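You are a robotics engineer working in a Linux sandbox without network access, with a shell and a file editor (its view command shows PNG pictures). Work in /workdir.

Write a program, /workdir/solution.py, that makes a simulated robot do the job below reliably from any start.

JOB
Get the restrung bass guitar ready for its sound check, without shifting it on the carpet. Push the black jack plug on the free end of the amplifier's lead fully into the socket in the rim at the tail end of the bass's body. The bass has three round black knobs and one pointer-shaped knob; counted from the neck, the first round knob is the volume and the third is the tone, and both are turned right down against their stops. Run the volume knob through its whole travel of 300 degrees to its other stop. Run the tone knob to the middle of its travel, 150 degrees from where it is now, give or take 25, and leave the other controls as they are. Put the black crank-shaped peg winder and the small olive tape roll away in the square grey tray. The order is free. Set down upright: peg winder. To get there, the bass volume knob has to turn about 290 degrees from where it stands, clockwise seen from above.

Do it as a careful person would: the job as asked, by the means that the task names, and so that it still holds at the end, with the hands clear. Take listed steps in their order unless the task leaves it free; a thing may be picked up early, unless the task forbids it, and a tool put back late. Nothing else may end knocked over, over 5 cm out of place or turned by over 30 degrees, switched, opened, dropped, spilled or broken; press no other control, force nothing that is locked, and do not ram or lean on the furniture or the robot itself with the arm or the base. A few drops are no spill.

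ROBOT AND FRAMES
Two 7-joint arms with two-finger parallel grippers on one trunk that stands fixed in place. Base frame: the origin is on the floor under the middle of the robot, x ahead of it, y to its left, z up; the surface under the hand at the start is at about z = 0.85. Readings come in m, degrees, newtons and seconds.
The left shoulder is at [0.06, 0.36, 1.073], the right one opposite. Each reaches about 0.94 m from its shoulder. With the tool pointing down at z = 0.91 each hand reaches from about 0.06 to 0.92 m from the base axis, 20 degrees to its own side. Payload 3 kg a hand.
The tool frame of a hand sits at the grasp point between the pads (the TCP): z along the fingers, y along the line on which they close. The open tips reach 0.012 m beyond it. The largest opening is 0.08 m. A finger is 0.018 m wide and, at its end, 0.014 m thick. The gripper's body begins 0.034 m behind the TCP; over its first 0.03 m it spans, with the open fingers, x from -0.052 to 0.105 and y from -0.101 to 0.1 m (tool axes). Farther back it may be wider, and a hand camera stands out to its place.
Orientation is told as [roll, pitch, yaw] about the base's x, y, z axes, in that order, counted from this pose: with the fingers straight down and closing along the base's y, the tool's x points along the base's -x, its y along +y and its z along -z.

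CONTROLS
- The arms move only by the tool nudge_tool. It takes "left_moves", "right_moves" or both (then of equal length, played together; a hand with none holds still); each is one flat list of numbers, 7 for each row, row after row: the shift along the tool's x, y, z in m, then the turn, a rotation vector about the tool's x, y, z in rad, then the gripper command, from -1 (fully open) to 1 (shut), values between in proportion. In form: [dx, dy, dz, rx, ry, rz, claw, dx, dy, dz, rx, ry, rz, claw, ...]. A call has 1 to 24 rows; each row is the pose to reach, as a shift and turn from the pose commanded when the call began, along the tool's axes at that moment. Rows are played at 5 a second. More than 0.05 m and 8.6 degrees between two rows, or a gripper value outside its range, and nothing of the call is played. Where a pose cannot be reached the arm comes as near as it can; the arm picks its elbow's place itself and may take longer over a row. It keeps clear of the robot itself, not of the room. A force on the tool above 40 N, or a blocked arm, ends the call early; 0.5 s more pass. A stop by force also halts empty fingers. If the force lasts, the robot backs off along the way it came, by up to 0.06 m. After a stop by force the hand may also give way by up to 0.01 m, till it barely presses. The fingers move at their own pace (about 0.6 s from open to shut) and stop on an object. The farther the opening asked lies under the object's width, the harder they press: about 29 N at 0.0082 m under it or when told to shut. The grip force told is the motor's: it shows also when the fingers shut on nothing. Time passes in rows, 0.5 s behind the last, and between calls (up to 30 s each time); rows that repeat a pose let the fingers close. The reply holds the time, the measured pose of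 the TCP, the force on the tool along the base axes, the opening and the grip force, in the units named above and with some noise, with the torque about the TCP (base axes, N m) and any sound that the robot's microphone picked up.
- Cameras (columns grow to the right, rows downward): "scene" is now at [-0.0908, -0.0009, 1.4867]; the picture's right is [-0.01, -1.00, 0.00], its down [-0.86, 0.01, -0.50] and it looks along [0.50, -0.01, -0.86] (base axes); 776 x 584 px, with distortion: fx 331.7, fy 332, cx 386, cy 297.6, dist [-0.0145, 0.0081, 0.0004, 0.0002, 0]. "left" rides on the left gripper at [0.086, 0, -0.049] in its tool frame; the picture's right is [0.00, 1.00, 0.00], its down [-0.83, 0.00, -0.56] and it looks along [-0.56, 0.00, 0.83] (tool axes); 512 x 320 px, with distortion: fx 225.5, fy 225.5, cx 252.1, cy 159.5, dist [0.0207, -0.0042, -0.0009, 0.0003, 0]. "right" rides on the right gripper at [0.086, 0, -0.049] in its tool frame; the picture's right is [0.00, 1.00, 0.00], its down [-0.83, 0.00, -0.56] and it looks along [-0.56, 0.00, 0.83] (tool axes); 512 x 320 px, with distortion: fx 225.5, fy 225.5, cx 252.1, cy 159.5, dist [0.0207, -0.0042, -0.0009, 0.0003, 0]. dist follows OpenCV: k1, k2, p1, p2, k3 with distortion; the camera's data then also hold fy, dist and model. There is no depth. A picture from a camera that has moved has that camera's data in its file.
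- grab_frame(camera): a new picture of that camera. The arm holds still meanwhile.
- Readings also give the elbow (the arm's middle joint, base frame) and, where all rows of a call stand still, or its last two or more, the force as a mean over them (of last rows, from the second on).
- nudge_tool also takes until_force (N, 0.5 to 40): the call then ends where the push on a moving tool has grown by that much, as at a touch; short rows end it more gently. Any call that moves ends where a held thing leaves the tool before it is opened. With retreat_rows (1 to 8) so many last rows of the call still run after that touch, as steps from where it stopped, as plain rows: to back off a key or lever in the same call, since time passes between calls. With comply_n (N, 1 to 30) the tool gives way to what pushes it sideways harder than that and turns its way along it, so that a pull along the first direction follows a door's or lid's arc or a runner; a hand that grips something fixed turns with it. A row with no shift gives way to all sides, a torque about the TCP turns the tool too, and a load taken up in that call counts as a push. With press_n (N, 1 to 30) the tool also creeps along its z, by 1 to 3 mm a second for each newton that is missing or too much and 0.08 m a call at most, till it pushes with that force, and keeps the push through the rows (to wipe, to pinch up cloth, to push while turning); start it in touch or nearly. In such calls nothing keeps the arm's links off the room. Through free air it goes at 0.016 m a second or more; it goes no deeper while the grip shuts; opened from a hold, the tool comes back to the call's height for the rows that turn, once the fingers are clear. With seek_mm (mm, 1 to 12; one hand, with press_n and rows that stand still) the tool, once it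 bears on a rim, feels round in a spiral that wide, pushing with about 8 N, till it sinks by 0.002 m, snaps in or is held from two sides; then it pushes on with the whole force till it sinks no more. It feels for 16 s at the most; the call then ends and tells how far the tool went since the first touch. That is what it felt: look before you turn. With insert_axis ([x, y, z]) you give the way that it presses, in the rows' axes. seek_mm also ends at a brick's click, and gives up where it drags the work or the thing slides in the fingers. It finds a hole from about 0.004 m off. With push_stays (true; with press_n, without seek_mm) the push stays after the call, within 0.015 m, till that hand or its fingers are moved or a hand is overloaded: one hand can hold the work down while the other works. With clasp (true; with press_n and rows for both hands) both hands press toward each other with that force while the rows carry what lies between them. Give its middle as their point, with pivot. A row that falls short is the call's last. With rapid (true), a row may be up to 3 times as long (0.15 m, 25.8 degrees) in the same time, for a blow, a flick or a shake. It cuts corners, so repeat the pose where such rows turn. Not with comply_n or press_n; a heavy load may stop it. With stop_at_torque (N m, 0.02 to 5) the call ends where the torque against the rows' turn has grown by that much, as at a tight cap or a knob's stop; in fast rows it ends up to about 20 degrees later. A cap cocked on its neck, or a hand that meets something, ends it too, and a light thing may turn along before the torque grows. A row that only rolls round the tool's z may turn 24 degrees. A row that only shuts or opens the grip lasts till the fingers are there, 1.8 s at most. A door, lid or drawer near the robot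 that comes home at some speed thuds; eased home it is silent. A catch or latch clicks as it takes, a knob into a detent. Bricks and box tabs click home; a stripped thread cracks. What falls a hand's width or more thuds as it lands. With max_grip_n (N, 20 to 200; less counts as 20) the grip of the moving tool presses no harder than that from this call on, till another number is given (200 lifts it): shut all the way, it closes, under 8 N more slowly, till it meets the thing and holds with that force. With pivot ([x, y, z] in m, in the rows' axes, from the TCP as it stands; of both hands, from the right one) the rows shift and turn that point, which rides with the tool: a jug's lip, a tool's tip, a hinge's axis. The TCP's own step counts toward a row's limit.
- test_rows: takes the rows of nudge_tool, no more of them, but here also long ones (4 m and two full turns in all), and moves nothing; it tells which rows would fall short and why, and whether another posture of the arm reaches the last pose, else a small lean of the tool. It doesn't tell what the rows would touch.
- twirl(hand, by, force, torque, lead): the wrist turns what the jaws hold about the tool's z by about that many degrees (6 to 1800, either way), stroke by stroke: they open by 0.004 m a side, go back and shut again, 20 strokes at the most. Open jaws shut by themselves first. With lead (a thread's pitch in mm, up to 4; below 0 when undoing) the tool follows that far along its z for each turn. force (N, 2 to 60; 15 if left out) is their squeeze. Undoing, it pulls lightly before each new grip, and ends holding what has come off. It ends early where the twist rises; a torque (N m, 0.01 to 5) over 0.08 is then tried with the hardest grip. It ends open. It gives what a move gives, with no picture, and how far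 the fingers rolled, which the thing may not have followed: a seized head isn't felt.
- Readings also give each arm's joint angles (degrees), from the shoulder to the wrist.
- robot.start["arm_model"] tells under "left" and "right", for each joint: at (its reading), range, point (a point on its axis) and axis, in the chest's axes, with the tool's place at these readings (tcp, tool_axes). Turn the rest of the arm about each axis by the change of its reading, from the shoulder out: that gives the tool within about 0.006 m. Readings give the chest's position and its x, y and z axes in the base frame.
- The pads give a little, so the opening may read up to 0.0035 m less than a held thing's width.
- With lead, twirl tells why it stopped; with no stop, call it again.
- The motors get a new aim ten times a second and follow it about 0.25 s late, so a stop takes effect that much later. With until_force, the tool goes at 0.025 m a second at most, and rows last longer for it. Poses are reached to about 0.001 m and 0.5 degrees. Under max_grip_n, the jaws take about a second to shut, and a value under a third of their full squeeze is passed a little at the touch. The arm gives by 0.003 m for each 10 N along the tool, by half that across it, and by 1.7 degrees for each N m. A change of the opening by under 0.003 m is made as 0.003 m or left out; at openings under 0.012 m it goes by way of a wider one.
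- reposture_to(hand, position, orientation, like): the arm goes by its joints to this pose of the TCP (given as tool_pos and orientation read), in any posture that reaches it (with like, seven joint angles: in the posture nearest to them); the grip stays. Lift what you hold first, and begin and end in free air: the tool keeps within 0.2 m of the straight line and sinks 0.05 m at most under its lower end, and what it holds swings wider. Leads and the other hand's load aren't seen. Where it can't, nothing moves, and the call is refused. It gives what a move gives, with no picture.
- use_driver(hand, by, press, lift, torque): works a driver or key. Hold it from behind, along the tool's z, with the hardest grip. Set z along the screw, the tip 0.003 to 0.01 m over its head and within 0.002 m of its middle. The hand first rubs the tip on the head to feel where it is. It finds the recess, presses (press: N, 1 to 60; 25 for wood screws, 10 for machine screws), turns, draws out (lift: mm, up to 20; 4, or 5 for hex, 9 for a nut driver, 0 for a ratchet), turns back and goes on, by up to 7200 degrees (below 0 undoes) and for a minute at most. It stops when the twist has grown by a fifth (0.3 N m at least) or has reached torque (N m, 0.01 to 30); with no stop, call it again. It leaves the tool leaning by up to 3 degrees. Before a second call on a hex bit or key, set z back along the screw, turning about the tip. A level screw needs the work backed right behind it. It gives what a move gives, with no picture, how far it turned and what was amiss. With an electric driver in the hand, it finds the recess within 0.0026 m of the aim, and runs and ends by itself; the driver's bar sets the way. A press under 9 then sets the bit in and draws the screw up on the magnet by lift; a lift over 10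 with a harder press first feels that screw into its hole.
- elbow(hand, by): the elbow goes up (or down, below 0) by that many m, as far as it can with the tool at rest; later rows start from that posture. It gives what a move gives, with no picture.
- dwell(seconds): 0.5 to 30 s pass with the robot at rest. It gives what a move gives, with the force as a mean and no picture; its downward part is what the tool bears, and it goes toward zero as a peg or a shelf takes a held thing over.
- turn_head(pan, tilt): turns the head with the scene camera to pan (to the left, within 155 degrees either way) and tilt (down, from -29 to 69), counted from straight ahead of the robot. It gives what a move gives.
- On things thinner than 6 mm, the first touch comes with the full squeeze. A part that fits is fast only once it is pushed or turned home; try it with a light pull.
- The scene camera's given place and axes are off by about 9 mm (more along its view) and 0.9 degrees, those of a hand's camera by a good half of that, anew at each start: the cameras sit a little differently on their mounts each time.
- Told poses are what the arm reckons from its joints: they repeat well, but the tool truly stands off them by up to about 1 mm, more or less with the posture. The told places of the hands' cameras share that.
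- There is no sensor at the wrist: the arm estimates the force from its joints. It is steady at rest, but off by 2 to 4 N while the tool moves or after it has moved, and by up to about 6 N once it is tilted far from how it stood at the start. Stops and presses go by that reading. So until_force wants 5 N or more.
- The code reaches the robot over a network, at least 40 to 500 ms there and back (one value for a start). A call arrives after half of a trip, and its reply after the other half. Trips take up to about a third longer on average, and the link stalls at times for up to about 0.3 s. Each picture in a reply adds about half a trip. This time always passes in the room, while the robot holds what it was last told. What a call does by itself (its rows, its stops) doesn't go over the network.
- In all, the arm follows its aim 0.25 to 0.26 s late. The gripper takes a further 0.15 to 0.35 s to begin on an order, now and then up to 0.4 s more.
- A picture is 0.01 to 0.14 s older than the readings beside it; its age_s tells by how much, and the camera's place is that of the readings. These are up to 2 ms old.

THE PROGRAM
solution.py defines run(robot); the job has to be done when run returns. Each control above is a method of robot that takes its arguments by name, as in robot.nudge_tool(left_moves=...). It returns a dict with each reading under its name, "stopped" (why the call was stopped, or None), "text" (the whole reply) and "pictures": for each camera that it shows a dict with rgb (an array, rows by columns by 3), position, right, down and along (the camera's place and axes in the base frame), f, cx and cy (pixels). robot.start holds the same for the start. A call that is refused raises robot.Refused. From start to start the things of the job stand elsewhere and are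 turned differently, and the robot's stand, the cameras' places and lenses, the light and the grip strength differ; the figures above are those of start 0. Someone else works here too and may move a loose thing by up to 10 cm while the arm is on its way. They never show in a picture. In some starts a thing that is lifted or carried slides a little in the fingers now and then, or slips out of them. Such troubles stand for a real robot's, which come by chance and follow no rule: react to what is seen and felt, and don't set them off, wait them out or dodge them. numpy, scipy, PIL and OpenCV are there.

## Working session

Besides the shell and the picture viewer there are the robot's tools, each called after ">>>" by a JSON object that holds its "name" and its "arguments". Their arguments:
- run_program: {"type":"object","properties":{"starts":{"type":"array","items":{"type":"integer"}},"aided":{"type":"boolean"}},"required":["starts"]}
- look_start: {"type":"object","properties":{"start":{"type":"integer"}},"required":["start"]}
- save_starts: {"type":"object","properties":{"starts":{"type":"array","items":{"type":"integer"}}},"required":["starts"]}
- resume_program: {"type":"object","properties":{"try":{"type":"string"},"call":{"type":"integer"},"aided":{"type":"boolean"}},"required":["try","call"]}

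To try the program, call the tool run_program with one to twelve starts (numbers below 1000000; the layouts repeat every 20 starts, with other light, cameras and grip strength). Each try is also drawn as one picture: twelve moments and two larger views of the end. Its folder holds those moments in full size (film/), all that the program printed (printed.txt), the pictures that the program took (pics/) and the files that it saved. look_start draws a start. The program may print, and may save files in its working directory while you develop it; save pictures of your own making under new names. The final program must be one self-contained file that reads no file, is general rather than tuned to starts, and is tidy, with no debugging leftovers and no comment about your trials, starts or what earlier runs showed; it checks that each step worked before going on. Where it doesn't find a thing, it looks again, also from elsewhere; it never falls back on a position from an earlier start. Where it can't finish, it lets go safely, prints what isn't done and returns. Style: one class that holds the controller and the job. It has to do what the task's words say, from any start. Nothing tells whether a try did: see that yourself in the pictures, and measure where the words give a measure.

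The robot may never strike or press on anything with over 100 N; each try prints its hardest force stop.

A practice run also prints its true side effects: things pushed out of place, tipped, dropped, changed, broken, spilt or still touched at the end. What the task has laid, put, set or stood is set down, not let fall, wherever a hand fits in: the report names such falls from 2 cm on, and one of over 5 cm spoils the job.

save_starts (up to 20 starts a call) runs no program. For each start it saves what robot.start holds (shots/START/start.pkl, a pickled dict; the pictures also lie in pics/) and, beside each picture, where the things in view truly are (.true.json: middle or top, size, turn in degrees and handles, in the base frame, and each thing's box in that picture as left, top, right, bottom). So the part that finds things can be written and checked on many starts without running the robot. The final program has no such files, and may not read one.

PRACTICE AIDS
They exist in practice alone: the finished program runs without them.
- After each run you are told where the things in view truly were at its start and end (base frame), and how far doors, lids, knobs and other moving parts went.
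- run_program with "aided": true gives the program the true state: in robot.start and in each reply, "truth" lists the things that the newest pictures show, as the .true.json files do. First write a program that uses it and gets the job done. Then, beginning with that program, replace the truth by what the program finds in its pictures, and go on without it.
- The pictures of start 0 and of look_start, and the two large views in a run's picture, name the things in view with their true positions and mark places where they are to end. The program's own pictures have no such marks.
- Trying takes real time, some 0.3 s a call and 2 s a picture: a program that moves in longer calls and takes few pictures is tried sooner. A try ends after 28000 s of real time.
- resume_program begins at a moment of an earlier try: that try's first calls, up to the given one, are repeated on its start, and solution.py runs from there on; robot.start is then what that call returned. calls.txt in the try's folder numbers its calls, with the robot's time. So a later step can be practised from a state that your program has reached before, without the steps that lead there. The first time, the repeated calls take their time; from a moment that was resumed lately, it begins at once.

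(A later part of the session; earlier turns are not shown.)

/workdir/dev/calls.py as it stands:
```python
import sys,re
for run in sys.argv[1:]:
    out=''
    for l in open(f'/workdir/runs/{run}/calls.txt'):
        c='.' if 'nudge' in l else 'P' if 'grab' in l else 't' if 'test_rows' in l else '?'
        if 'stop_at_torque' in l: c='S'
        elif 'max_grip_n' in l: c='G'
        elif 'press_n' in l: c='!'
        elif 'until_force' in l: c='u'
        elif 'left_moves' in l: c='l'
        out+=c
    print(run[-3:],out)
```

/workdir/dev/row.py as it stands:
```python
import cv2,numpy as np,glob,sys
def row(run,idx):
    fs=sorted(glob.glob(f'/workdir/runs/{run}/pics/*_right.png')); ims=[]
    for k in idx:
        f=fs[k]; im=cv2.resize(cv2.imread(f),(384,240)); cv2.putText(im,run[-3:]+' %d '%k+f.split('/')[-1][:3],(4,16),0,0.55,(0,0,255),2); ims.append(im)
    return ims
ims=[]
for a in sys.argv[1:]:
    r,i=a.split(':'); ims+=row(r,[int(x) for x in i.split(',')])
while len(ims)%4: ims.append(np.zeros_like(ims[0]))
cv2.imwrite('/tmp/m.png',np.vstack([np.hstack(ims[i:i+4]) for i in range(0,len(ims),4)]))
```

>>> {"name": "run_program", "arguments": {"starts": [222,223,225,227,229,230,231,232,235,236,237,238]}}

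```text
start 222: the program ran to its end; ended at 248 s after 133 calls; force stops 0; side effects: none; picture: runs/059_start222/film.png
truly, at the start (base frame, m): black jack plug middle [0.633, -0.4, 0.856], turned -90.0 degrees; bass guitar middle [0.617, 0.244, 0.911], turned 38.0 degrees; bass volume knob middle [0.725, -0.102, 0.904], turned to 0.0 degrees (shut 0.0, open 300.0); bass tone knob middle [0.734, -0.187, 0.898], turned to 0.0 degrees (shut 0.0, open 300.0); peg winder middle [0.516, -0.648, 0.887], turned -163.0 degrees; grey tray top [0.485, -0.537, 0.854], turned 37.0 degrees; olive masking tape roll middle [0.401, -0.727, 0.859], turned 46.0 degrees; grey tray middle [0.485, -0.537, 0.862], turned 37.0 degrees; pot nut spanner middle [0.63, -0.575, 0.851], turned -88.0 degrees; instrument lead middle [0.704, -0.419, 0.886]; pickup selector switch middle [0.558, 0.132, 0.927], turned to 0.0 degrees (shut -22.0, open 22.0); silver jack plug middle [0.858, -0.576, 1.053], turned -90.0 degrees; orange guitar pick middle [0.678, -0.565, 0.851], turned -122.0 degrees
truly, at the end (base frame, m): black jack plug middle [0.78, -0.257, 0.868], turned 38.0 degrees; bass guitar middle [0.617, 0.244, 0.911], turned 38.0 degrees; bass volume knob middle [0.725, -0.102, 0.904], turned to 299.2 degrees (shut 0.0, open 300.0); bass tone knob middle [0.734, -0.188, 0.898], turned to 150.9 degrees (shut 0.0, open 300.0); peg winder middle [0.489, -0.557, 0.891], turned -142.0 degrees; grey tray top [0.485, -0.537, 0.854], turned 37.0 degrees; olive masking tape roll middle [0.474, -0.523, 0.863], turned -7.0 degrees; filter pointer knob middle [0.718, -0.226, 0.894], turned to 135.0 degrees (shut 0.0, open 150.0); bass boost knob middle [0.734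, -0.145, 0.901], turned to 20.0 degrees (shut 0.0, open 300.0); instrument lead middle [0.767, -0.406, 0.887]; contact cleaner can middle [0.979, -0.114, 0.907], turned -70.0 degrees; silver jack plug middle [0.858, -0.576, 1.053], turned -90.0 degrees; purple guitar pick middle [0.993, 0.007, 1.007], turned -90.0 degrees; copper desoldering braid middle [0.893, -0.029, 0.853]; green guitar pick middle [0.98, 0.034, 1.006], turned -70.0 degrees; black guitar pick middle [0.999, 0.025, 1.006], turned 110.0 degrees
truly, parts that move: bass volume knob turns from 0 (shut) to 300 (open) degrees: 0 at the start, 0 to 299.2 on the way, 299.2 at the end; bass tone knob turns from 0 (shut) to 300 (open) degrees: 0 at the start, 0 to 150.9 on the way, 150.9 at the end; pickup selector switch turns from -22 (shut) to 22 (open) degrees: 0 at the start, 0 to 0 on the way, 0 at the end; amplifier volume knob turns from 0 (shut) to 300 (open) degrees: 0 at the start, 0 to 0 on the way, 0 at the end; filter pointer knob turns from 0 (shut) to 150 (open) degrees: 135 at the start, 135 to 135 on the way, 135 at the end; bass boost knob turns from 0 (shut) to 300 (open) degrees: 20 at the start, 20 to 20 on the way, 20 at the end; preamp switch turns from -22 (shut) to 22 (open) degrees: 22 at the start, 22 to 22 on the way, 22 at the end

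start 223: the program ran to its end; ended at 247 s after 133 calls; force stops 0; side effects: none; picture: runs/059_start223/film.png
truly, at the start (base frame, m): black jack plug middle [0.583, -0.35, 0.856], turned -90.0 degrees; bass guitar middle [0.566, 0.294, 0.911], turned 38.0 degrees; bass volume knob middle [0.675, -0.051, 0.904], turned to 0.0 degrees (shut 0.0, open 300.0); bass tone knob middle [0.684, -0.137, 0.898], turned to 0.0 degrees (shut 0.0, open 300.0); peg winder middle [0.458, -0.418, 0.887], turned 8.0 degrees; grey tray top [0.388, -0.522, 0.854], turned -80.0 degrees; olive masking tape roll middle [0.59, -0.652, 0.859], turned 79.0 degrees; bass boost knob middle [0.684, -0.094, 0.901], turned to 20.0 degrees (shut 0.0, open 300.0); pickup selector switch middle [0.508, 0.182, 0.927], turned to 0.0 degrees (shut -22.0, open 22.0); filter pointer knob middle [0.668, -0.175, 0.894], turned to 135.0 degrees (shut 0.0, open 150.0)
truly, at the end (base frame, m): black jack plug middle [0.73, -0.207, 0.868], turned 38.0 degrees; bass guitar middle [0.567, 0.294, 0.911], turned 38.0 degrees; bass volume knob middle [0.675, -0.052, 0.904], turned to 299.9 degrees (shut 0.0, open 300.0); bass tone knob middle [0.684, -0.137, 0.898], turned to 151.5 degrees (shut 0.0, open 300.0); peg winder middle [0.403, -0.504, 0.891], turned -50.0 degrees; grey tray top [0.388, -0.522, 0.854], turned -80.0 degrees; olive masking tape roll middle [0.372, -0.524, 0.863], turned 74.0 degrees; filter pointer knob middle [0.668, -0.176, 0.894], turned to 135.0 degrees (shut 0.0, open 150.0); bass boost knob middle [0.684, -0.095, 0.901], turned to 20.0 degrees (shut 0.0, open 300.0); instrument lead middle [0.716, -0.36, 0.887]; contact cleaner can middle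 [0.929, -0.064, 0.907], turned -70.0 degrees; silver jack plug middle [0.808, -0.526, 1.053], turned -90.0 degrees; purple guitar pick middle [0.943, 0.058, 1.007], turned -90.0 degrees; copper desoldering braid middle [0.843, 0.021, 0.853]; black guitar pick middle [0.949, 0.076, 1.006], turned 110.0 degrees; green guitar pick middle [0.93, 0.084, 1.006], turned -70.0 degrees
truly, parts that move: bass volume knob turns from 0 (shut) to 300 (open) degrees: 0 at the start, 0 to 300 on the way, 299.9 at the end; bass tone knob turns from 0 (shut) to 300 (open) degrees: 0 at the start, 0 to 151.5 on the way, 151.5 at the end; bass boost knob turns from 0 (shut) to 300 (open) degrees: 20 at the start, 20 to 20 on the way, 20 at the end; pickup selector switch turns from -22 (shut) to 22 (open) degrees: 0 at the start, 0 to 0 on the way, 0 at the end; filter pointer knob turns from 0 (shut) to 150 (open) degrees: 135 at the start, 135 to 135 on the way, 135 at the end; amplifier volume knob turns from 0 (shut) to 300 (open) degrees: 0 at the start, 0 to 0 on the way, 0 at the end; preamp switch turns from -22 (shut) to 22 (open) degrees: 22 at the start, 22 to 22 on the way, 22 at the end

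start 225: the program ran to its end; ended at 247 s after 141 calls; force stops 0; side effects: none; picture: runs/059_start225/film.png
truly, at the start (base frame, m): black jack plug middle [0.633, -0.35, 0.856], turned -90.0 degrees; bass guitar middle [0.617, 0.294, 0.911], turned 38.0 degrees; bass volume knob middle [0.725, -0.052, 0.904], turned to 0.0 degrees (shut 0.0, open 300.0); bass tone knob middle [0.734, -0.137, 0.898], turned to 0.0 degrees (shut 0.0, open 300.0); peg winder middle [0.42, -0.411, 0.887], turned -122.0 degrees; grey tray top [0.583, -0.695, 0.854], turned -89.0 degrees; olive masking tape roll middle [0.483, -0.668, 0.859], turned 93.0 degrees; pickup selector switch middle [0.558, 0.182, 0.927], turned to 0.0 degrees (shut -22.0, open 22.0); bass boost knob middle [0.734, -0.095, 0.901], turned to 20.0 degrees (shut 0.0, open 300.0); filter pointer knob middle [0.718, -0.176, 0.894], turned to 135.0 degrees (shut 0.0, open 150.0); silver jack plug middle [0.858, -0.526, 1.053], turned -90.0 degrees
truly, at the end (base frame, m): black jack plug middle [0.78, -0.207, 0.868], turned 38.0 degrees; bass guitar middle [0.617, 0.294, 0.911], turned 38.0 degrees; bass volume knob middle [0.725, -0.052, 0.904], turned to 299.1 degrees (shut 0.0, open 300.0); bass tone knob middle [0.734, -0.137, 0.898], turned to 161.0 degrees (shut 0.0, open 300.0); peg winder middle [0.608, -0.704, 0.891], turned -91.0 degrees; grey tray top [0.583, -0.695, 0.854], turned -89.0 degrees; olive masking tape roll middle [0.566, -0.695, 0.863], turned 80.0 degrees; filter pointer knob middle [0.718, -0.176, 0.894], turned to 135.0 degrees (shut 0.0, open 150.0); bass boost knob middle [0.734, -0.095, 0.901], turned to 20.0 degrees (shut 0.0, open 300.0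); contact cleaner spray button middle [0.979, -0.064, 0.974], slid to -0.0 (shut 0.0, open 0.003); instrument lead middle [0.766, -0.361, 0.887]; contact cleaner can middle [0.979, -0.064, 0.907], turned -70.0 degrees; purple guitar pick middle [0.993, 0.057, 1.007], turned -90.0 degrees; silver jack plug middle [0.858, -0.526, 1.053], turned -90.0 degrees; copper desoldering braid middle [0.893, 0.021, 0.853]; black guitar pick middle [0.999, 0.075, 1.006], turned 110.0 degrees
truly, parts that move: bass volume knob turns from 0 (shut) to 300 (open) degrees: 0 at the start, 0 to 300 on the way, 299.1 at the end; bass tone knob turns from 0 (shut) to 300 (open) degrees: 0 at the start, 0 to 161.1 on the way, 161 at the end; pickup selector switch turns from -22 (shut) to 22 (open) degrees: 0 at the start, 0 to 0 on the way, 0 at the end; bass boost knob turns from 0 (shut) to 300 (open) degrees: 20 at the start, 20 to 20 on the way, 20 at the end; filter pointer knob turns from 0 (shut) to 150 (open) degrees: 135 at the start, 135 to 135 on the way, 135 at the end; amplifier volume knob turns from 0 (shut) to 300 (open) degrees: 0 at the start, 0 to 0 on the way, 0 at the end; contact cleaner spray button slides from 0 (shut) to 3 (open) mm: -0 at the start, -0 to -0 on the way, -0 at the end; preamp switch turns from -22 (shut) to 22 (open) degrees: 22 at the start, 22 to 22 on the way, 22 at the end

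start 227: the program ran to its end; ended at 274 s after 133 calls; force stops 0; side effects: none; picture: runs/059_start227/film.png
truly, at the start (base frame, m): black jack plug middle [0.633, -0.4, 0.856], turned -90.0 degrees; bass guitar middle [0.616, 0.244, 0.911], turned 38.0 degrees; bass volume knob middle [0.725, -0.101, 0.904], turned to 0.0 degrees (shut 0.0, open 300.0); bass tone knob middle [0.734, -0.187, 0.898], turned to 0.0 degrees (shut 0.0, open 300.0); peg winder middle [0.527, -0.46, 0.887], turned -123.0 degrees; grey tray top [0.5, -0.775, 0.854], turned -170.0 degrees; olive masking tape roll middle [0.786, -0.748, 0.859], turned 141.0 degrees; pickup selector switch middle [0.558, 0.132, 0.927], turned to 0.0 degrees (shut -22.0, open 22.0)
truly, at the end (base frame, m): black jack plug middle [0.78, -0.257, 0.868], turned 38.0 degrees; bass guitar middle [0.617, 0.244, 0.911], turned 38.0 degrees; bass volume knob middle [0.725, -0.102, 0.904], turned to 300.0 degrees (shut 0.0, open 300.0); bass tone knob middle [0.734, -0.187, 0.898], turned to 150.6 degrees (shut 0.0, open 300.0); peg winder middle [0.478, -0.771, 0.891], turned -110.0 degrees; olive masking tape roll middle [0.509, -0.786, 0.863], turned 121.0 degrees; filter pointer knob middle [0.718, -0.226, 0.894], turned to 135.0 degrees (shut 0.0, open 150.0); bass boost knob middle [0.734, -0.145, 0.901], turned to 20.0 degrees (shut 0.0, open 300.0); contact cleaner spray button middle [0.979, -0.114, 0.974], slid to -0.0 (shut 0.0, open 0.003); instrument lead middle [0.768, -0.406, 0.887]; contact cleaner can middle [0.979, -0.114, 0.907], turned -70.0 degrees; silver jack plug middle [0.858, -0.576, 1.053], turned -90.0 degrees; purple guitar pick middle [0.993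, 0.008, 1.007], turned -90.0 degrees; copper desoldering braid middle [0.893, -0.029, 0.853]; green guitar pick middle [0.98, 0.034, 1.006], turned -70.0 degrees; black guitar pick middle [0.999, 0.026, 1.006], turned 110.0 degrees
truly, parts that move: bass volume knob turns from 0 (shut) to 300 (open) degrees: 0 at the start, 0 to 300 on the way, 300 at the end; bass tone knob turns from 0 (shut) to 300 (open) degrees: 0 at the start, 0 to 150.6 on the way, 150.6 at the end; pickup selector switch turns from -22 (shut) to 22 (open) degrees: 0 at the start, 0 to 0 on the way, 0 at the end; amplifier volume knob turns from 0 (shut) to 300 (open) degrees: 0 at the start, 0 to 0 on the way, 0 at the end; filter pointer knob turns from 0 (shut) to 150 (open) degrees: 135 at the start, 135 to 135 on the way, 135 at the end; bass boost knob turns from 0 (shut) to 300 (open) degrees: 20 at the start, 20 to 20 on the way, 20 at the end; contact cleaner spray button slides from 0 (shut) to 3 (open) mm: -0 at the start, -0 to -0 on the way, -0 at the end; preamp switch turns from -22 (shut) to 22 (open) degrees: 22 at the start, 22 to 22 on the way, 22 at the end

start 229: the program ran to its end; ended at 231 s after 133 calls; force stops 0; side effects: none; picture: runs/059_start229/film.png
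truly, at the start (base frame, m): black jack plug middle [0.633, -0.4, 0.856], turned -90.0 degrees; bass guitar middle [0.617, 0.244, 0.911], turned 38.0 degrees; bass volume knob middle [0.725, -0.102, 0.904], turned to 0.0 degrees (shut 0.0, open 300.0); bass tone knob middle [0.734, -0.187, 0.898], turned to 0.0 degrees (shut 0.0, open 300.0); peg winder middle [0.697, -0.486, 0.887], turned 5.0 degrees; grey tray top [0.403, -0.74, 0.854], turned 148.0 degrees; olive masking tape roll middle [0.477, -0.469, 0.859], turned 154.0 degrees; pickup selector switch middle [0.558, 0.132, 0.927], turned to 0.0 degrees (shut -22.0, open 22.0); bass boost knob middle [0.734, -0.145, 0.901], turned to 20.0 degrees (shut 0.0, open 300.0); filter pointer knob middle [0.718, -0.226, 0.894], turned to 135.0 degrees (shut 0.0, open 150.0); grey tray middle [0.403, -0.74, 0.862], turned 148.0 degrees; pot nut spanner middle [0.63, -0.575, 0.851], turned -88.0 degrees
truly, at the end (base frame, m): black jack plug middle [0.78, -0.257, 0.868], turned 38.0 degrees; bass guitar middle [0.617, 0.244, 0.911], turned 38.0 degrees; bass volume knob middle [0.725, -0.102, 0.904], turned to 300.0 degrees (shut 0.0, open 300.0); bass tone knob middle [0.734, -0.188, 0.898], turned to 150.2 degrees (shut 0.0, open 300.0); peg winder middle [0.399, -0.765, 0.891], turned -31.0 degrees; olive masking tape roll middle [0.412, -0.726, 0.863], turned -179.0 degrees; filter pointer knob middle [0.718, -0.226, 0.894], turned to 135.0 degrees (shut 0.0, open 150.0); bass boost knob middle [0.734, -0.145, 0.901], turned to 20.0 degrees (shut 0.0, open 300.0); contact cleaner spray button middle [0.979, -0.114, 0.974], slid to -0.0 (shut 0.0, open 0.003); instrument lead middle [0.767, -0.406, 0.887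]; contact cleaner can middle [0.979, -0.114, 0.907], turned -70.0 degrees; purple guitar pick middle [0.993, 0.007, 1.007], turned -90.0 degrees; copper desoldering braid middle [0.893, -0.029, 0.853]; black guitar pick middle [0.999, 0.025, 1.006], turned 110.0 degrees; green guitar pick middle [0.98, 0.034, 1.006], turned -70.0 degrees; desoldering wick spool middle [0.974, -0.047, 0.867], turned 40.0 degrees
truly, parts that move: bass volume knob turns from 0 (shut) to 300 (open) degrees: 0 at the start, 0 to 300 on the way, 300 at the end; bass tone knob turns from 0 (shut) to 300 (open) degrees: 0 at the start, 0 to 150.2 on the way, 150.2 at the end; pickup selector switch turns from -22 (shut) to 22 (open) degrees: 0 at the start, 0 to 0 on the way, 0 at the end; bass boost knob turns from 0 (shut) to 300 (open) degrees: 20 at the start, 20 to 20 on the way, 20 at the end; filter pointer knob turns from 0 (shut) to 150 (open) degrees: 135 at the start, 135 to 135 on the way, 135 at the end; amplifier volume knob turns from 0 (shut) to 300 (open) degrees: 0 at the start, 0 to 0 on the way, 0 at the end; contact cleaner spray button slides from 0 (shut) to 3 (open) mm: -0 at the start, -0 to -0 on the way, -0 at the end; preamp switch turns from -22 (shut) to 22 (open) degrees: 22 at the start, 22 to 22 on the way, 22 at the end

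start 230: the program ran to its end; ended at 252 s after 134 calls; force stops 0; side effects: none; picture: runs/059_start230/film.png
truly, at the start (base frame, m): black jack plug middle [0.583, -0.3, 0.856], turned -90.0 degrees; bass guitar middle [0.567, 0.344, 0.911], turned 38.0 degrees; bass volume knob middle [0.675, -0.002, 0.904], turned to 0.0 degrees (shut 0.0, open 300.0); bass tone knob middle [0.684, -0.087, 0.898], turned to 0.0 degrees (shut 0.0, open 300.0); peg winder middle [0.47, -0.578, 0.887], turned -96.0 degrees; grey tray top [0.503, -0.688, 0.854], turned -162.0 degrees; olive masking tape roll middle [0.388, -0.684, 0.859], turned -114.0 degrees; bass boost knob middle [0.684, -0.045, 0.901], turned to 20.0 degrees (shut 0.0, open 300.0); filter pointer knob middle [0.668, -0.126, 0.894], turned to 135.0 degrees (shut 0.0, open 150.0); pickup selector switch middle [0.509, 0.232, 0.927], turned to 0.0 degrees (shut -22.0, open 22.0)
truly, at the end (base frame, m): black jack plug middle [0.73, -0.157, 0.868], turned 38.0 degrees; bass guitar middle [0.567, 0.344, 0.911], turned 38.0 degrees; bass volume knob middle [0.675, -0.002, 0.904], turned to 298.9 degrees (shut 0.0, open 300.0); bass tone knob middle [0.684, -0.087, 0.898], turned to 149.8 degrees (shut 0.0, open 300.0); peg winder middle [0.534, -0.687, 0.891], turned -72.0 degrees; grey tray top [0.503, -0.688, 0.854], turned -162.0 degrees; olive masking tape roll middle [0.498, -0.691, 0.863], turned -141.0 degrees; filter pointer knob middle [0.668, -0.126, 0.894], turned to 135.0 degrees (shut 0.0, open 150.0); bass boost knob middle [0.684, -0.045, 0.901], turned to 20.0 degrees (shut 0.0, open 300.0); instrument lead middle [0.717, -0.306, 0.887]; contact cleaner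 can middle [0.929, -0.014, 0.907], turned -70.0 degrees; silver jack plug middle [0.808, -0.476, 1.053], turned -90.0 degrees; purple guitar pick middle [0.943, 0.107, 1.007], turned -90.0 degrees; copper desoldering braid middle [0.843, 0.071, 0.853]; green guitar pick middle [0.93, 0.134, 1.006], turned -70.0 degrees; black guitar pick middle [0.949, 0.125, 1.006], turned 110.0 degrees
truly, parts that move: bass volume knob turns from 0 (shut) to 300 (open) degrees: 0 at the start, 0 to 298.9 on the way, 298.9 at the end; bass tone knob turns from 0 (shut) to 300 (open) degrees: 0 at the start, 0 to 149.9 on the way, 149.8 at the end; bass boost knob turns from 0 (shut) to 300 (open) degrees: 20 at the start, 20 to 20 on the way, 20 at the end; filter pointer knob turns from 0 (shut) to 150 (open) degrees: 135 at the start, 135 to 135 on the way, 135 at the end; pickup selector switch turns from -22 (shut) to 22 (open) degrees: 0 at the start, 0 to 0 on the way, 0 at the end; amplifier volume knob turns from 0 (shut) to 300 (open) degrees: 0 at the start, 0 to 0 on the way, 0 at the end; preamp switch turns from -22 (shut) to 22 (open) degrees: 22 at the start, 22 to 22 on the way, 22 at the end

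start 231: the program ran to its end; ended at 283 s after 138 calls; force stops 0; side effects: none; picture: runs/059_start231/film.png
truly, at the start (base frame, m): black jack plug middle [0.583, -0.4, 0.856], turned -90.0 degrees; bass guitar middle [0.566, 0.244, 0.911], turned 38.0 degrees; bass volume knob middle [0.675, -0.101, 0.904], turned to 0.0 degrees (shut 0.0, open 300.0); bass tone knob middle [0.684, -0.187, 0.898], turned to 0.0 degrees (shut 0.0, open 300.0); peg winder middle [0.374, -0.674, 0.887], turned -13.0 degrees; grey tray top [0.416, -0.532, 0.854], turned 92.0 degrees; olive masking tape roll middle [0.445, -0.743, 0.859], turned 46.0 degrees; grey tray middle [0.416, -0.532, 0.862], turned 92.0 degrees; pickup selector switch middle [0.508, 0.132, 0.927], turned to 0.0 degrees (shut -22.0, open 22.0); bass boost knob middle [0.684, -0.144, 0.901], turned to 20.0 degrees (shut 0.0, open 300.0)
truly, at the end (base frame, m): black jack plug middle [0.73, -0.257, 0.868], turned 38.0 degrees; bass guitar middle [0.567, 0.244, 0.911], turned 38.0 degrees; bass volume knob middle [0.675, -0.102, 0.904], turned to 300.0 degrees (shut 0.0, open 300.0); bass tone knob middle [0.684, -0.188, 0.898], turned to 149.7 degrees (shut 0.0, open 300.0); peg winder middle [0.44, -0.539, 0.891], turned -85.0 degrees; grey tray top [0.416, -0.532, 0.854], turned 92.0 degrees; olive masking tape roll middle [0.4, -0.533, 0.863], turned 48.0 degrees; filter pointer knob middle [0.668, -0.226, 0.894], turned to 135.0 degrees (shut 0.0, open 150.0); bass boost knob middle [0.684, -0.145, 0.901], turned to 20.0 degrees (shut 0.0, open 300.0); contact cleaner spray button middle [0.929, -0.114, 0.974], slid to -0.0 (shut 0.0, open 0.003); instrument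 lead middle [0.716, -0.41, 0.887]; contact cleaner can middle [0.929, -0.114, 0.907], turned -70.0 degrees; silver jack plug middle [0.808, -0.576, 1.053], turned -90.0 degrees; purple guitar pick middle [0.943, 0.008, 1.007], turned -90.0 degrees; copper desoldering braid middle [0.843, -0.029, 0.853]; green guitar pick middle [0.93, 0.034, 1.006], turned -70.0 degrees
truly, parts that move: bass volume knob turns from 0 (shut) to 300 (open) degrees: 0 at the start, 0 to 300 on the way, 300 at the end; bass tone knob turns from 0 (shut) to 300 (open) degrees: 0 at the start, 0 to 149.8 on the way, 149.7 at the end; pickup selector switch turns from -22 (shut) to 22 (open) degrees: 0 at the start, 0 to 0 on the way, 0 at the end; bass boost knob turns from 0 (shut) to 300 (open) degrees: 20 at the start, 20 to 20 on the way, 20 at the end; amplifier volume knob turns from 0 (shut) to 300 (open) degrees: 0 at the start, 0 to 0 on the way, 0 at the end; amplifier power switch turns from -22 (shut) to 22 (open) degrees: -22 at the start, -22 to -22 on the way, -22 at the end; filter pointer knob turns from 0 (shut) to 150 (open) degrees: 135 at the start, 135 to 135 on the way, 135 at the end; contact cleaner spray button slides from 0 (shut) to 3 (open) mm: -0 at the start, -0 to -0 on the way, -0 at the end

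start 232: the program ran to its end; ended at 238 s after 133 calls; force stops 0; side effects: none; picture: runs/059_start232/film.png
truly, at the start (base frame, m): black jack plug middle [0.583, -0.3, 0.856], turned -90.0 degrees; bass guitar middle [0.567, 0.344, 0.911], turned 38.0 degrees; bass volume knob middle [0.675, -0.002, 0.904], turned to 0.0 degrees (shut 0.0, open 300.0); bass tone knob middle [0.684, -0.087, 0.898], turned to 0.0 degrees (shut 0.0, open 300.0); peg winder middle [0.443, -0.644, 0.887], turned 81.0 degrees; grey tray top [0.356, -0.457, 0.854], turned 69.0 degrees; olive masking tape roll middle [0.341, -0.716, 0.859], turned 162.0 degrees; grey tray middle [0.356, -0.457, 0.862], turned 69.0 degrees; pickup selector switch middle [0.509, 0.232, 0.927], turned to 0.0 degrees (shut -22.0, open 22.0); pot nut spanner middle [0.58, -0.475, 0.851], turned -88.0 degrees
truly, at the end (base frame, m): black jack plug middle [0.73, -0.157, 0.868], turned 38.0 degrees; bass guitar middle [0.567, 0.344, 0.911], turned 38.0 degrees; bass volume knob middle [0.675, -0.002, 0.904], turned to 299.0 degrees (shut 0.0, open 300.0); bass tone knob middle [0.684, -0.087, 0.898], turned to 150.6 degrees (shut 0.0, open 300.0); peg winder middle [0.342, -0.442, 0.891], turned 69.0 degrees; grey tray top [0.356, -0.457, 0.854], turned 69.0 degrees; olive masking tape roll middle [0.373, -0.463, 0.863], turned 142.0 degrees; filter pointer knob middle [0.668, -0.126, 0.894], turned to 135.0 degrees (shut 0.0, open 150.0); bass boost knob middle [0.684, -0.045, 0.901], turned to 20.0 degrees (shut 0.0, open 300.0); instrument lead middle [0.717, -0.305, 0.887]; contact cleaner can middle [0.929, -0.014, 0.907], turned -70.0 degrees; silver jack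 plug middle [0.808, -0.476, 1.053], turned -90.0 degrees; purple guitar pick middle [0.943, 0.107, 1.007], turned -90.0 degrees; copper desoldering braid middle [0.843, 0.071, 0.853]; black guitar pick middle [0.949, 0.125, 1.006], turned 110.0 degrees; green guitar pick middle [0.93, 0.134, 1.006], turned -70.0 degrees
truly, parts that move: bass volume knob turns from 0 (shut) to 300 (open) degrees: 0 at the start, 0 to 299 on the way, 299 at the end; bass tone knob turns from 0 (shut) to 300 (open) degrees: 0 at the start, 0 to 150.6 on the way, 150.6 at the end; pickup selector switch turns from -22 (shut) to 22 (open) degrees: 0 at the start, 0 to 0 on the way, 0 at the end; amplifier volume knob turns from 0 (shut) to 300 (open) degrees: 0 at the start, 0 to 0 on the way, 0 at the end; filter pointer knob turns from 0 (shut) to 150 (open) degrees: 135 at the start, 135 to 135 on the way, 135 at the end; bass boost knob turns from 0 (shut) to 300 (open) degrees: 20 at the start, 20 to 20 on the way, 20 at the end; preamp switch turns from -22 (shut) to 22 (open) degrees: 22 at the start, 22 to 22 on the way, 22 at the end

start 235: the program ran to its end; ended at 262 s after 134 calls; force stops 0; side effects: none; picture: runs/059_start235/film.png
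truly, at the start (base frame, m): black jack plug middle [0.533, -0.35, 0.856], turned -90.0 degrees; bass guitar middle [0.516, 0.294, 0.911], turned 38.0 degrees; bass volume knob middle [0.625, -0.051, 0.904], turned to 0.0 degrees (shut 0.0, open 300.0); bass tone knob middle [0.634, -0.137, 0.898], turned to 0.0 degrees (shut 0.0, open 300.0); peg winder middle [0.607, -0.551, 0.887], turned -91.0 degrees; grey tray top [0.434, -0.553, 0.854], turned -99.0 degrees; olive masking tape roll middle [0.336, -0.791, 0.859], turned 136.0 degrees; bass boost knob middle [0.634, -0.094, 0.901], turned to 20.0 degrees (shut 0.0, open 300.0); filter pointer knob middle [0.618, -0.175, 0.894], turned to 135.0 degrees (shut 0.0, open 150.0); pickup selector switch middle [0.458, 0.182, 0.927], turned to 0.0 degrees (shut -22.0, open 22.0); green guitar pick middle [0.88, 0.084, 1.006], turned -70.0 degrees; purple guitar pick middle [0.893, 0.058, 1.007], turned -90.0 degrees; black guitar pick middle [0.899, 0.076, 1.006], turned 110.0 degrees
truly, at the end (base frame, m): black jack plug middle [0.68, -0.207, 0.868], turned 38.0 degrees; bass guitar middle [0.517, 0.294, 0.911], turned 38.0 degrees; bass volume knob middle [0.625, -0.051, 0.904], turned to 300.0 degrees (shut 0.0, open 300.0); bass tone knob middle [0.634, -0.137, 0.898], turned to 150.6 degrees (shut 0.0, open 300.0); peg winder middle [0.414, -0.56, 0.891], turned -101.0 degrees; grey tray top [0.434, -0.553, 0.854], turned -99.0 degrees; olive masking tape roll middle [0.453, -0.555, 0.863], turned 143.0 degrees; filter pointer knob middle [0.618, -0.175, 0.894], turned to 135.0 degrees (shut 0.0, open 150.0); bass boost knob middle [0.634, -0.094, 0.901], turned to 20.0 degrees (shut 0.0, open 300.0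); instrument lead middle [0.668, -0.355, 0.887]; contact cleaner can middle [0.879, -0.064, 0.907], turned -70.0 degrees; silver jack plug middle [0.758, -0.526, 1.053], turned -90.0 degrees; purple guitar pick middle [0.893, 0.058, 1.007], turned -90.0 degrees; copper desoldering braid middle [0.793, 0.021, 0.853]; black guitar pick middle [0.899, 0.076, 1.006], turned 110.0 degrees; green guitar pick middle [0.88, 0.084, 1.006], turned -70.0 degrees
truly, parts that move: bass volume knob turns from 0 (shut) to 300 (open) degrees: 0 at the start, 0 to 300 on the way, 300 at the end; bass tone knob turns from 0 (shut) to 300 (open) degrees: 0 at the start, 0 to 150.6 on the way, 150.6 at the end; bass boost knob turns from 0 (shut) to 300 (open) degrees: 20 at the start, 20 to 20 on the way, 20 at the end; filter pointer knob turns from 0 (shut) to 150 (open) degrees: 135 at the start, 135 to 135 on the way, 135 at the end; pickup selector switch turns from -22 (shut) to 22 (open) degrees: 0 at the start, 0 to 0 on the way, 0 at the end; amplifier volume knob turns from 0 (shut) to 300 (open) degrees: 0 at the start, 0 to 0 on the way, 0 at the end; amplifier power switch turns from -22 (shut) to 22 (open) degrees: -22 at the start, -22 to -22 on the way, -22 at the end; preamp switch turns from -22 (shut) to 22 (open) degrees: 22 at the start, 22 to 22 on the way, 22 at the end

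start 236: the program ran to its end; ended at 253 s after 133 calls; force stops 0; side effects: none; picture: runs/059_start236/film.png
truly, at the start (base frame, m): black jack plug middle [0.683, -0.4, 0.856], turned -90.0 degrees; bass guitar middle [0.667, 0.244, 0.911], turned 38.0 degrees; bass volume knob middle [0.775, -0.102, 0.904], turned to 0.0 degrees (shut 0.0, open 300.0); bass tone knob middle [0.784, -0.187, 0.898], turned to 0.0 degrees (shut 0.0, open 300.0); peg winder middle [0.683, -0.487, 0.887], turned 39.0 degrees; grey tray top [0.469, -0.537, 0.854], turned 24.0 degrees; olive masking tape roll middle [0.441, -0.68, 0.859], turned 99.0 degrees; pickup selector switch middle [0.608, 0.132, 0.927], turned to 0.0 degrees (shut -22.0, open 22.0); grey tray middle [0.469, -0.537, 0.862], turned 24.0 degrees
truly, at the end (base frame, m): black jack plug middle [0.83, -0.257, 0.868], turned 38.0 degrees; bass guitar middle [0.667, 0.244, 0.911], turned 38.0 degrees; bass volume knob middle [0.775, -0.102, 0.904], turned to 300.0 degrees (shut 0.0, open 300.0); bass tone knob middle [0.784, -0.188, 0.898], turned to 150.5 degrees (shut 0.0, open 300.0); peg winder middle [0.484, -0.548, 0.891], turned 39.0 degrees; grey tray top [0.469, -0.537, 0.854], turned 24.0 degrees; olive masking tape roll middle [0.461, -0.521, 0.863], turned 33.0 degrees; filter pointer knob middle [0.768, -0.226, 0.894], turned to 135.0 degrees (shut 0.0, open 150.0); bass boost knob middle [0.784, -0.145, 0.901], turned to 20.0 degrees (shut 0.0, open 300.0); instrument lead middle [0.818, -0.405, 0.887]; contact cleaner can middle [1.029, -0.114, 0.907], turned -70.0 degrees; silver jack plug middle [0.908, -0.576, 1.053], turned -90.0 degrees; purple guitar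 pick middle [1.043, 0.007, 1.007], turned -90.0 degrees; copper desoldering braid middle [0.943, -0.029, 0.853]; green guitar pick middle [1.03, 0.034, 1.006], turned -70.0 degrees; black guitar pick middle [1.049, 0.025, 1.006], turned 110.0 degrees
truly, parts that move: bass volume knob turns from 0 (shut) to 300 (open) degrees: 0 at the start, 0 to 300 on the way, 300 at the end; bass tone knob turns from 0 (shut) to 300 (open) degrees: 0 at the start, 0 to 150.5 on the way, 150.5 at the end; pickup selector switch turns from -22 (shut) to 22 (open) degrees: 0 at the start, 0 to 0 on the way, 0 at the end; amplifier volume knob turns from 0 (shut) to 300 (open) degrees: 0 at the start, 0 to 0 on the way, 0 at the end; filter pointer knob turns from 0 (shut) to 150 (open) degrees: 135 at the start, 135 to 135 on the way, 135 at the end; bass boost knob turns from 0 (shut) to 300 (open) degrees: 20 at the start, 20 to 20 on the way, 20 at the end; preamp switch turns from -22 (shut) to 22 (open) degrees: 22 at the start, 22 to 22 on the way, 22 at the end

start 237: the program ran to its end; ended at 235 s after 142 calls; force stops 0; side effects: none; picture: runs/059_start237/film.png
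truly, at the start (base frame, m): black jack plug middle [0.583, -0.35, 0.856], turned -90.0 degrees; bass guitar middle [0.566, 0.294, 0.911], turned 38.0 degrees; bass volume knob middle [0.675, -0.051, 0.904], turned to 0.0 degrees (shut 0.0, open 300.0); bass tone knob middle [0.684, -0.137, 0.898], turned to 0.0 degrees (shut 0.0, open 300.0); peg winder middle [0.676, -0.621, 0.887], turned 160.0 degrees; grey tray top [0.497, -0.695, 0.854], turned -80.0 degrees; olive masking tape roll middle [0.555, -0.843, 0.859], turned 39.0 degrees; bass boost knob middle [0.684, -0.094, 0.901], turned to 20.0 degrees (shut 0.0, open 300.0); pickup selector switch middle [0.508, 0.182, 0.927], turned to 0.0 degrees (shut -22.0, open 22.0); filter pointer knob middle [0.668, -0.175, 0.894], turned to 135.0 degrees (shut 0.0, open 150.0)
truly, at the end (base frame, m): black jack plug middle [0.73, -0.207, 0.868], turned 38.0 degrees; bass guitar middle [0.567, 0.294, 0.911], turned 38.0 degrees; bass volume knob middle [0.675, -0.052, 0.904], turned to 300.0 degrees (shut 0.0, open 300.0); bass tone knob middle [0.684, -0.138, 0.898], turned to 150.5 degrees (shut 0.0, open 300.0); peg winder middle [0.513, -0.688, 0.891], turned 100.0 degrees; grey tray top [0.497, -0.695, 0.854], turned -79.0 degrees; filter pointer knob middle [0.668, -0.176, 0.894], turned to 135.0 degrees (shut 0.0, open 150.0); bass boost knob middle [0.684, -0.095, 0.901], turned to 20.0 degrees (shut 0.0, open 300.0); contact cleaner spray button middle [0.929, -0.064, 0.974], slid to -0.0 (shut 0.0, open 0.003); instrument lead middle [0.716, -0.361, 0.887]; contact cleaner can middle [0.929, -0.064, 0.907], turned -70.0 degrees; silver jack plug middle [0.808, -0.526, 1.053], turned -90.0 degrees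; purple guitar pick middle [0.943, 0.058, 1.007], turned -90.0 degrees; copper desoldering braid middle [0.843, 0.021, 0.853]; green guitar pick middle [0.93, 0.084, 1.006], turned -70.0 degrees; black guitar pick middle [0.949, 0.076, 1.006], turned 110.0 degrees
truly, parts that move: bass volume knob turns from 0 (shut) to 300 (open) degrees: 0 at the start, 0 to 300 on the way, 300 at the end; bass tone knob turns from 0 (shut) to 300 (open) degrees: 0 at the start, 0 to 150.5 on the way, 150.5 at the end; bass boost knob turns from 0 (shut) to 300 (open) degrees: 20 at the start, 20 to 20 on the way, 20 at the end; pickup selector switch turns from -22 (shut) to 22 (open) degrees: 0 at the start, 0 to 0 on the way, 0 at the end; filter pointer knob turns from 0 (shut) to 150 (open) degrees: 135 at the start, 135 to 135 on the way, 135 at the end; amplifier volume knob turns from 0 (shut) to 300 (open) degrees: 0 at the start, 0 to 0 on the way, 0 at the end; amplifier power switch turns from -22 (shut) to 22 (open) degrees: -22 at the start, -22 to -22 on the way, -22 at the end; contact cleaner spray button slides from 0 (shut) to 3 (open) mm: -0 at the start, -0 to -0 on the way, -0 at the end

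start 238: the program ran to its end; ended at 254 s after 149 calls; force stops 0; side effects: none; picture: runs/059_start238/film.png
truly, at the start (base frame, m): black jack plug middle [0.583, -0.4, 0.856], turned -90.0 degrees; bass guitar middle [0.567, 0.244, 0.911], turned 38.0 degrees; bass volume knob middle [0.675, -0.102, 0.904], turned to 0.0 degrees (shut 0.0, open 300.0); bass tone knob middle [0.684, -0.187, 0.898], turned to 0.0 degrees (shut 0.0, open 300.0); peg winder middle [0.618, -0.671, 0.887], turned -109.0 degrees; grey tray top [0.464, -0.646, 0.854], turned -6.0 degrees; olive masking tape roll middle [0.767, -0.668, 0.859], turned 128.0 degrees; pickup selector switch middle [0.508, 0.132, 0.927], turned to 0.0 degrees (shut -22.0, open 22.0); bass boost knob middle [0.684, -0.145, 0.901], turned to 20.0 degrees (shut 0.0, open 300.0); filter pointer knob middle [0.668, -0.226, 0.894], turned to 135.0 degrees (shut 0.0, open 150.0); grey tray middle [0.464, -0.646, 0.862], turned -6.0 degrees; instrument lead middle [0.654, -0.419, 0.886]; pot nut spanner middle [0.58, -0.575, 0.851], turned -88.0 degrees; green guitar pick middle [0.93, 0.034, 1.006], turned -70.0 degrees; purple guitar pick middle [0.943, 0.007, 1.007], turned -90.0 degrees
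truly, at the end (base frame, m): black jack plug middle [0.73, -0.257, 0.868], turned 38.0 degrees; bass guitar middle [0.567, 0.244, 0.911], turned 38.0 degrees; bass volume knob middle [0.675, -0.102, 0.904], turned to 300.0 degrees (shut 0.0, open 300.0); bass tone knob middle [0.684, -0.188, 0.898], turned to 150.6 degrees (shut 0.0, open 300.0); peg winder middle [0.437, -0.654, 0.891], turned -111.0 degrees; grey tray top [0.464, -0.646, 0.854], turned -6.0 degrees; olive masking tape roll middle [0.475, -0.654, 0.863], turned -93.0 degrees; filter pointer knob middle [0.668, -0.226, 0.894], turned to 135.0 degrees (shut 0.0, open 150.0); bass boost knob middle [0.684, -0.145, 0.901], turned to 20.0 degrees (shut 0.0, open 300.0); instrument lead middle [0.718, -0.405, 0.887]; contact cleaner can middle [0.929, -0.114, 0.907], turned -70.0 degrees; silver jack plug middle [0.808, -0.576, 1.053], turned -90.0 degrees; purple guitar pick middle [0.943, 0.007, 1.007], turned -90.0 degrees; copper desoldering braid middle [0.843, -0.029, 0.853]; black guitar pick middle [0.949, 0.025, 1.006], turned 110.0 degrees; green guitar pick middle [0.93, 0.034, 1.006], turned -70.0 degrees
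truly, parts that move: bass volume knob turns from 0 (shut) to 300 (open) degrees: 0 at the start, 0 to 300 on the way, 300 at the end; bass tone knob turns from 0 (shut) to 300 (open) degrees: 0 at the start, 0 to 150.6 on the way, 150.6 at the end; pickup selector switch turns from -22 (shut) to 22 (open) degrees: 0 at the start, 0 to 0 on the way, 0 at the end; bass boost knob turns from 0 (shut) to 300 (open) degrees: 20 at the start, 20 to 20 on the way, 20 at the end; filter pointer knob turns from 0 (shut) to 150 (open) degrees: 135 at the start, 135 to 135 on the way, 135 at the end; amplifier volume knob turns from 0 (shut) to 300 (open) degrees: 0 at the start, 0 to 0 on the way, 0 at the end; amplifier power switch turns from -22 (shut) to 22 (open) degrees: -22 at the start, -22 to -22 on the way, -22 at the end; preamp switch turns from -22 (shut) to 22 (open) degrees: 22 at the start, 22 to 22 on the way, 22 at the end
```

```bash
cd /workdir/dev; cat ../runs/059_*/printed.txt; python3 calls.py 059_start222 059_start225 059_start230 059_start231 059_start235 059_start237 059_start238; python3 row.py 059_start237:7,8,9,10,11,12,13,14,15,16,17,18,19,20,21,22 059_start238:5,6,7,8,9,10,11,12 && cp /tmp/m.png /tmp/m1.png; python3 row.py 059_start225:18,19,20,21,22,23,24,25 && cp /tmp/m.png /tmp/m2.png
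```

```text
222 ..P.P.P.P.Pt.P.P...Pt.P.....P.Pt.P.P...Pt.P.....P.P.P..P.....................................P..P.P..P..P.P..P.P...............P.P...
225 ..P.P.P.P.Pt.P.P...Pt.P.....P.Pt.P.P...Pt.P.....P.P.P..P.............................................P..P.P..P..P.P..P.P...............P.P...
230 ..P.P.P.P.Pt.P.P...Pt.P.....P.Pt.P.P...Pt..P.....P.P.P..P.....................................P..P.P..P..P.P..P.P...............P.P...
231 ..P.P.P.P.Pt.P.P...Pt.P.....P.Pt.P.P...Pt.P.....P.P.P..P..........................................P..P.P..P..P.P..P.P...............P.P...
235 ..P.P.P.P.Pt.P.P...Pt.P.....P.Pt.P.P...Pt..P.....P.P.P..P.....................................P..P.P..P..P.P..P.P...............P.P...
237 ..P.P.P.P.Pt.P.P...Pt.P.....P.Pt.P.P...Pt.P.....P.P.P..P..............................................P..P.P..P..P.P..P.P...............P.P...
238 ..P.P.P.P.Pt.P.P...Pt.P.....P.Pt.P.P..P.P.P.Pt..P.P...Pt..P.....P.P.P..P.....................................P..P.P..P..P.P..P.P...............P.P...
```

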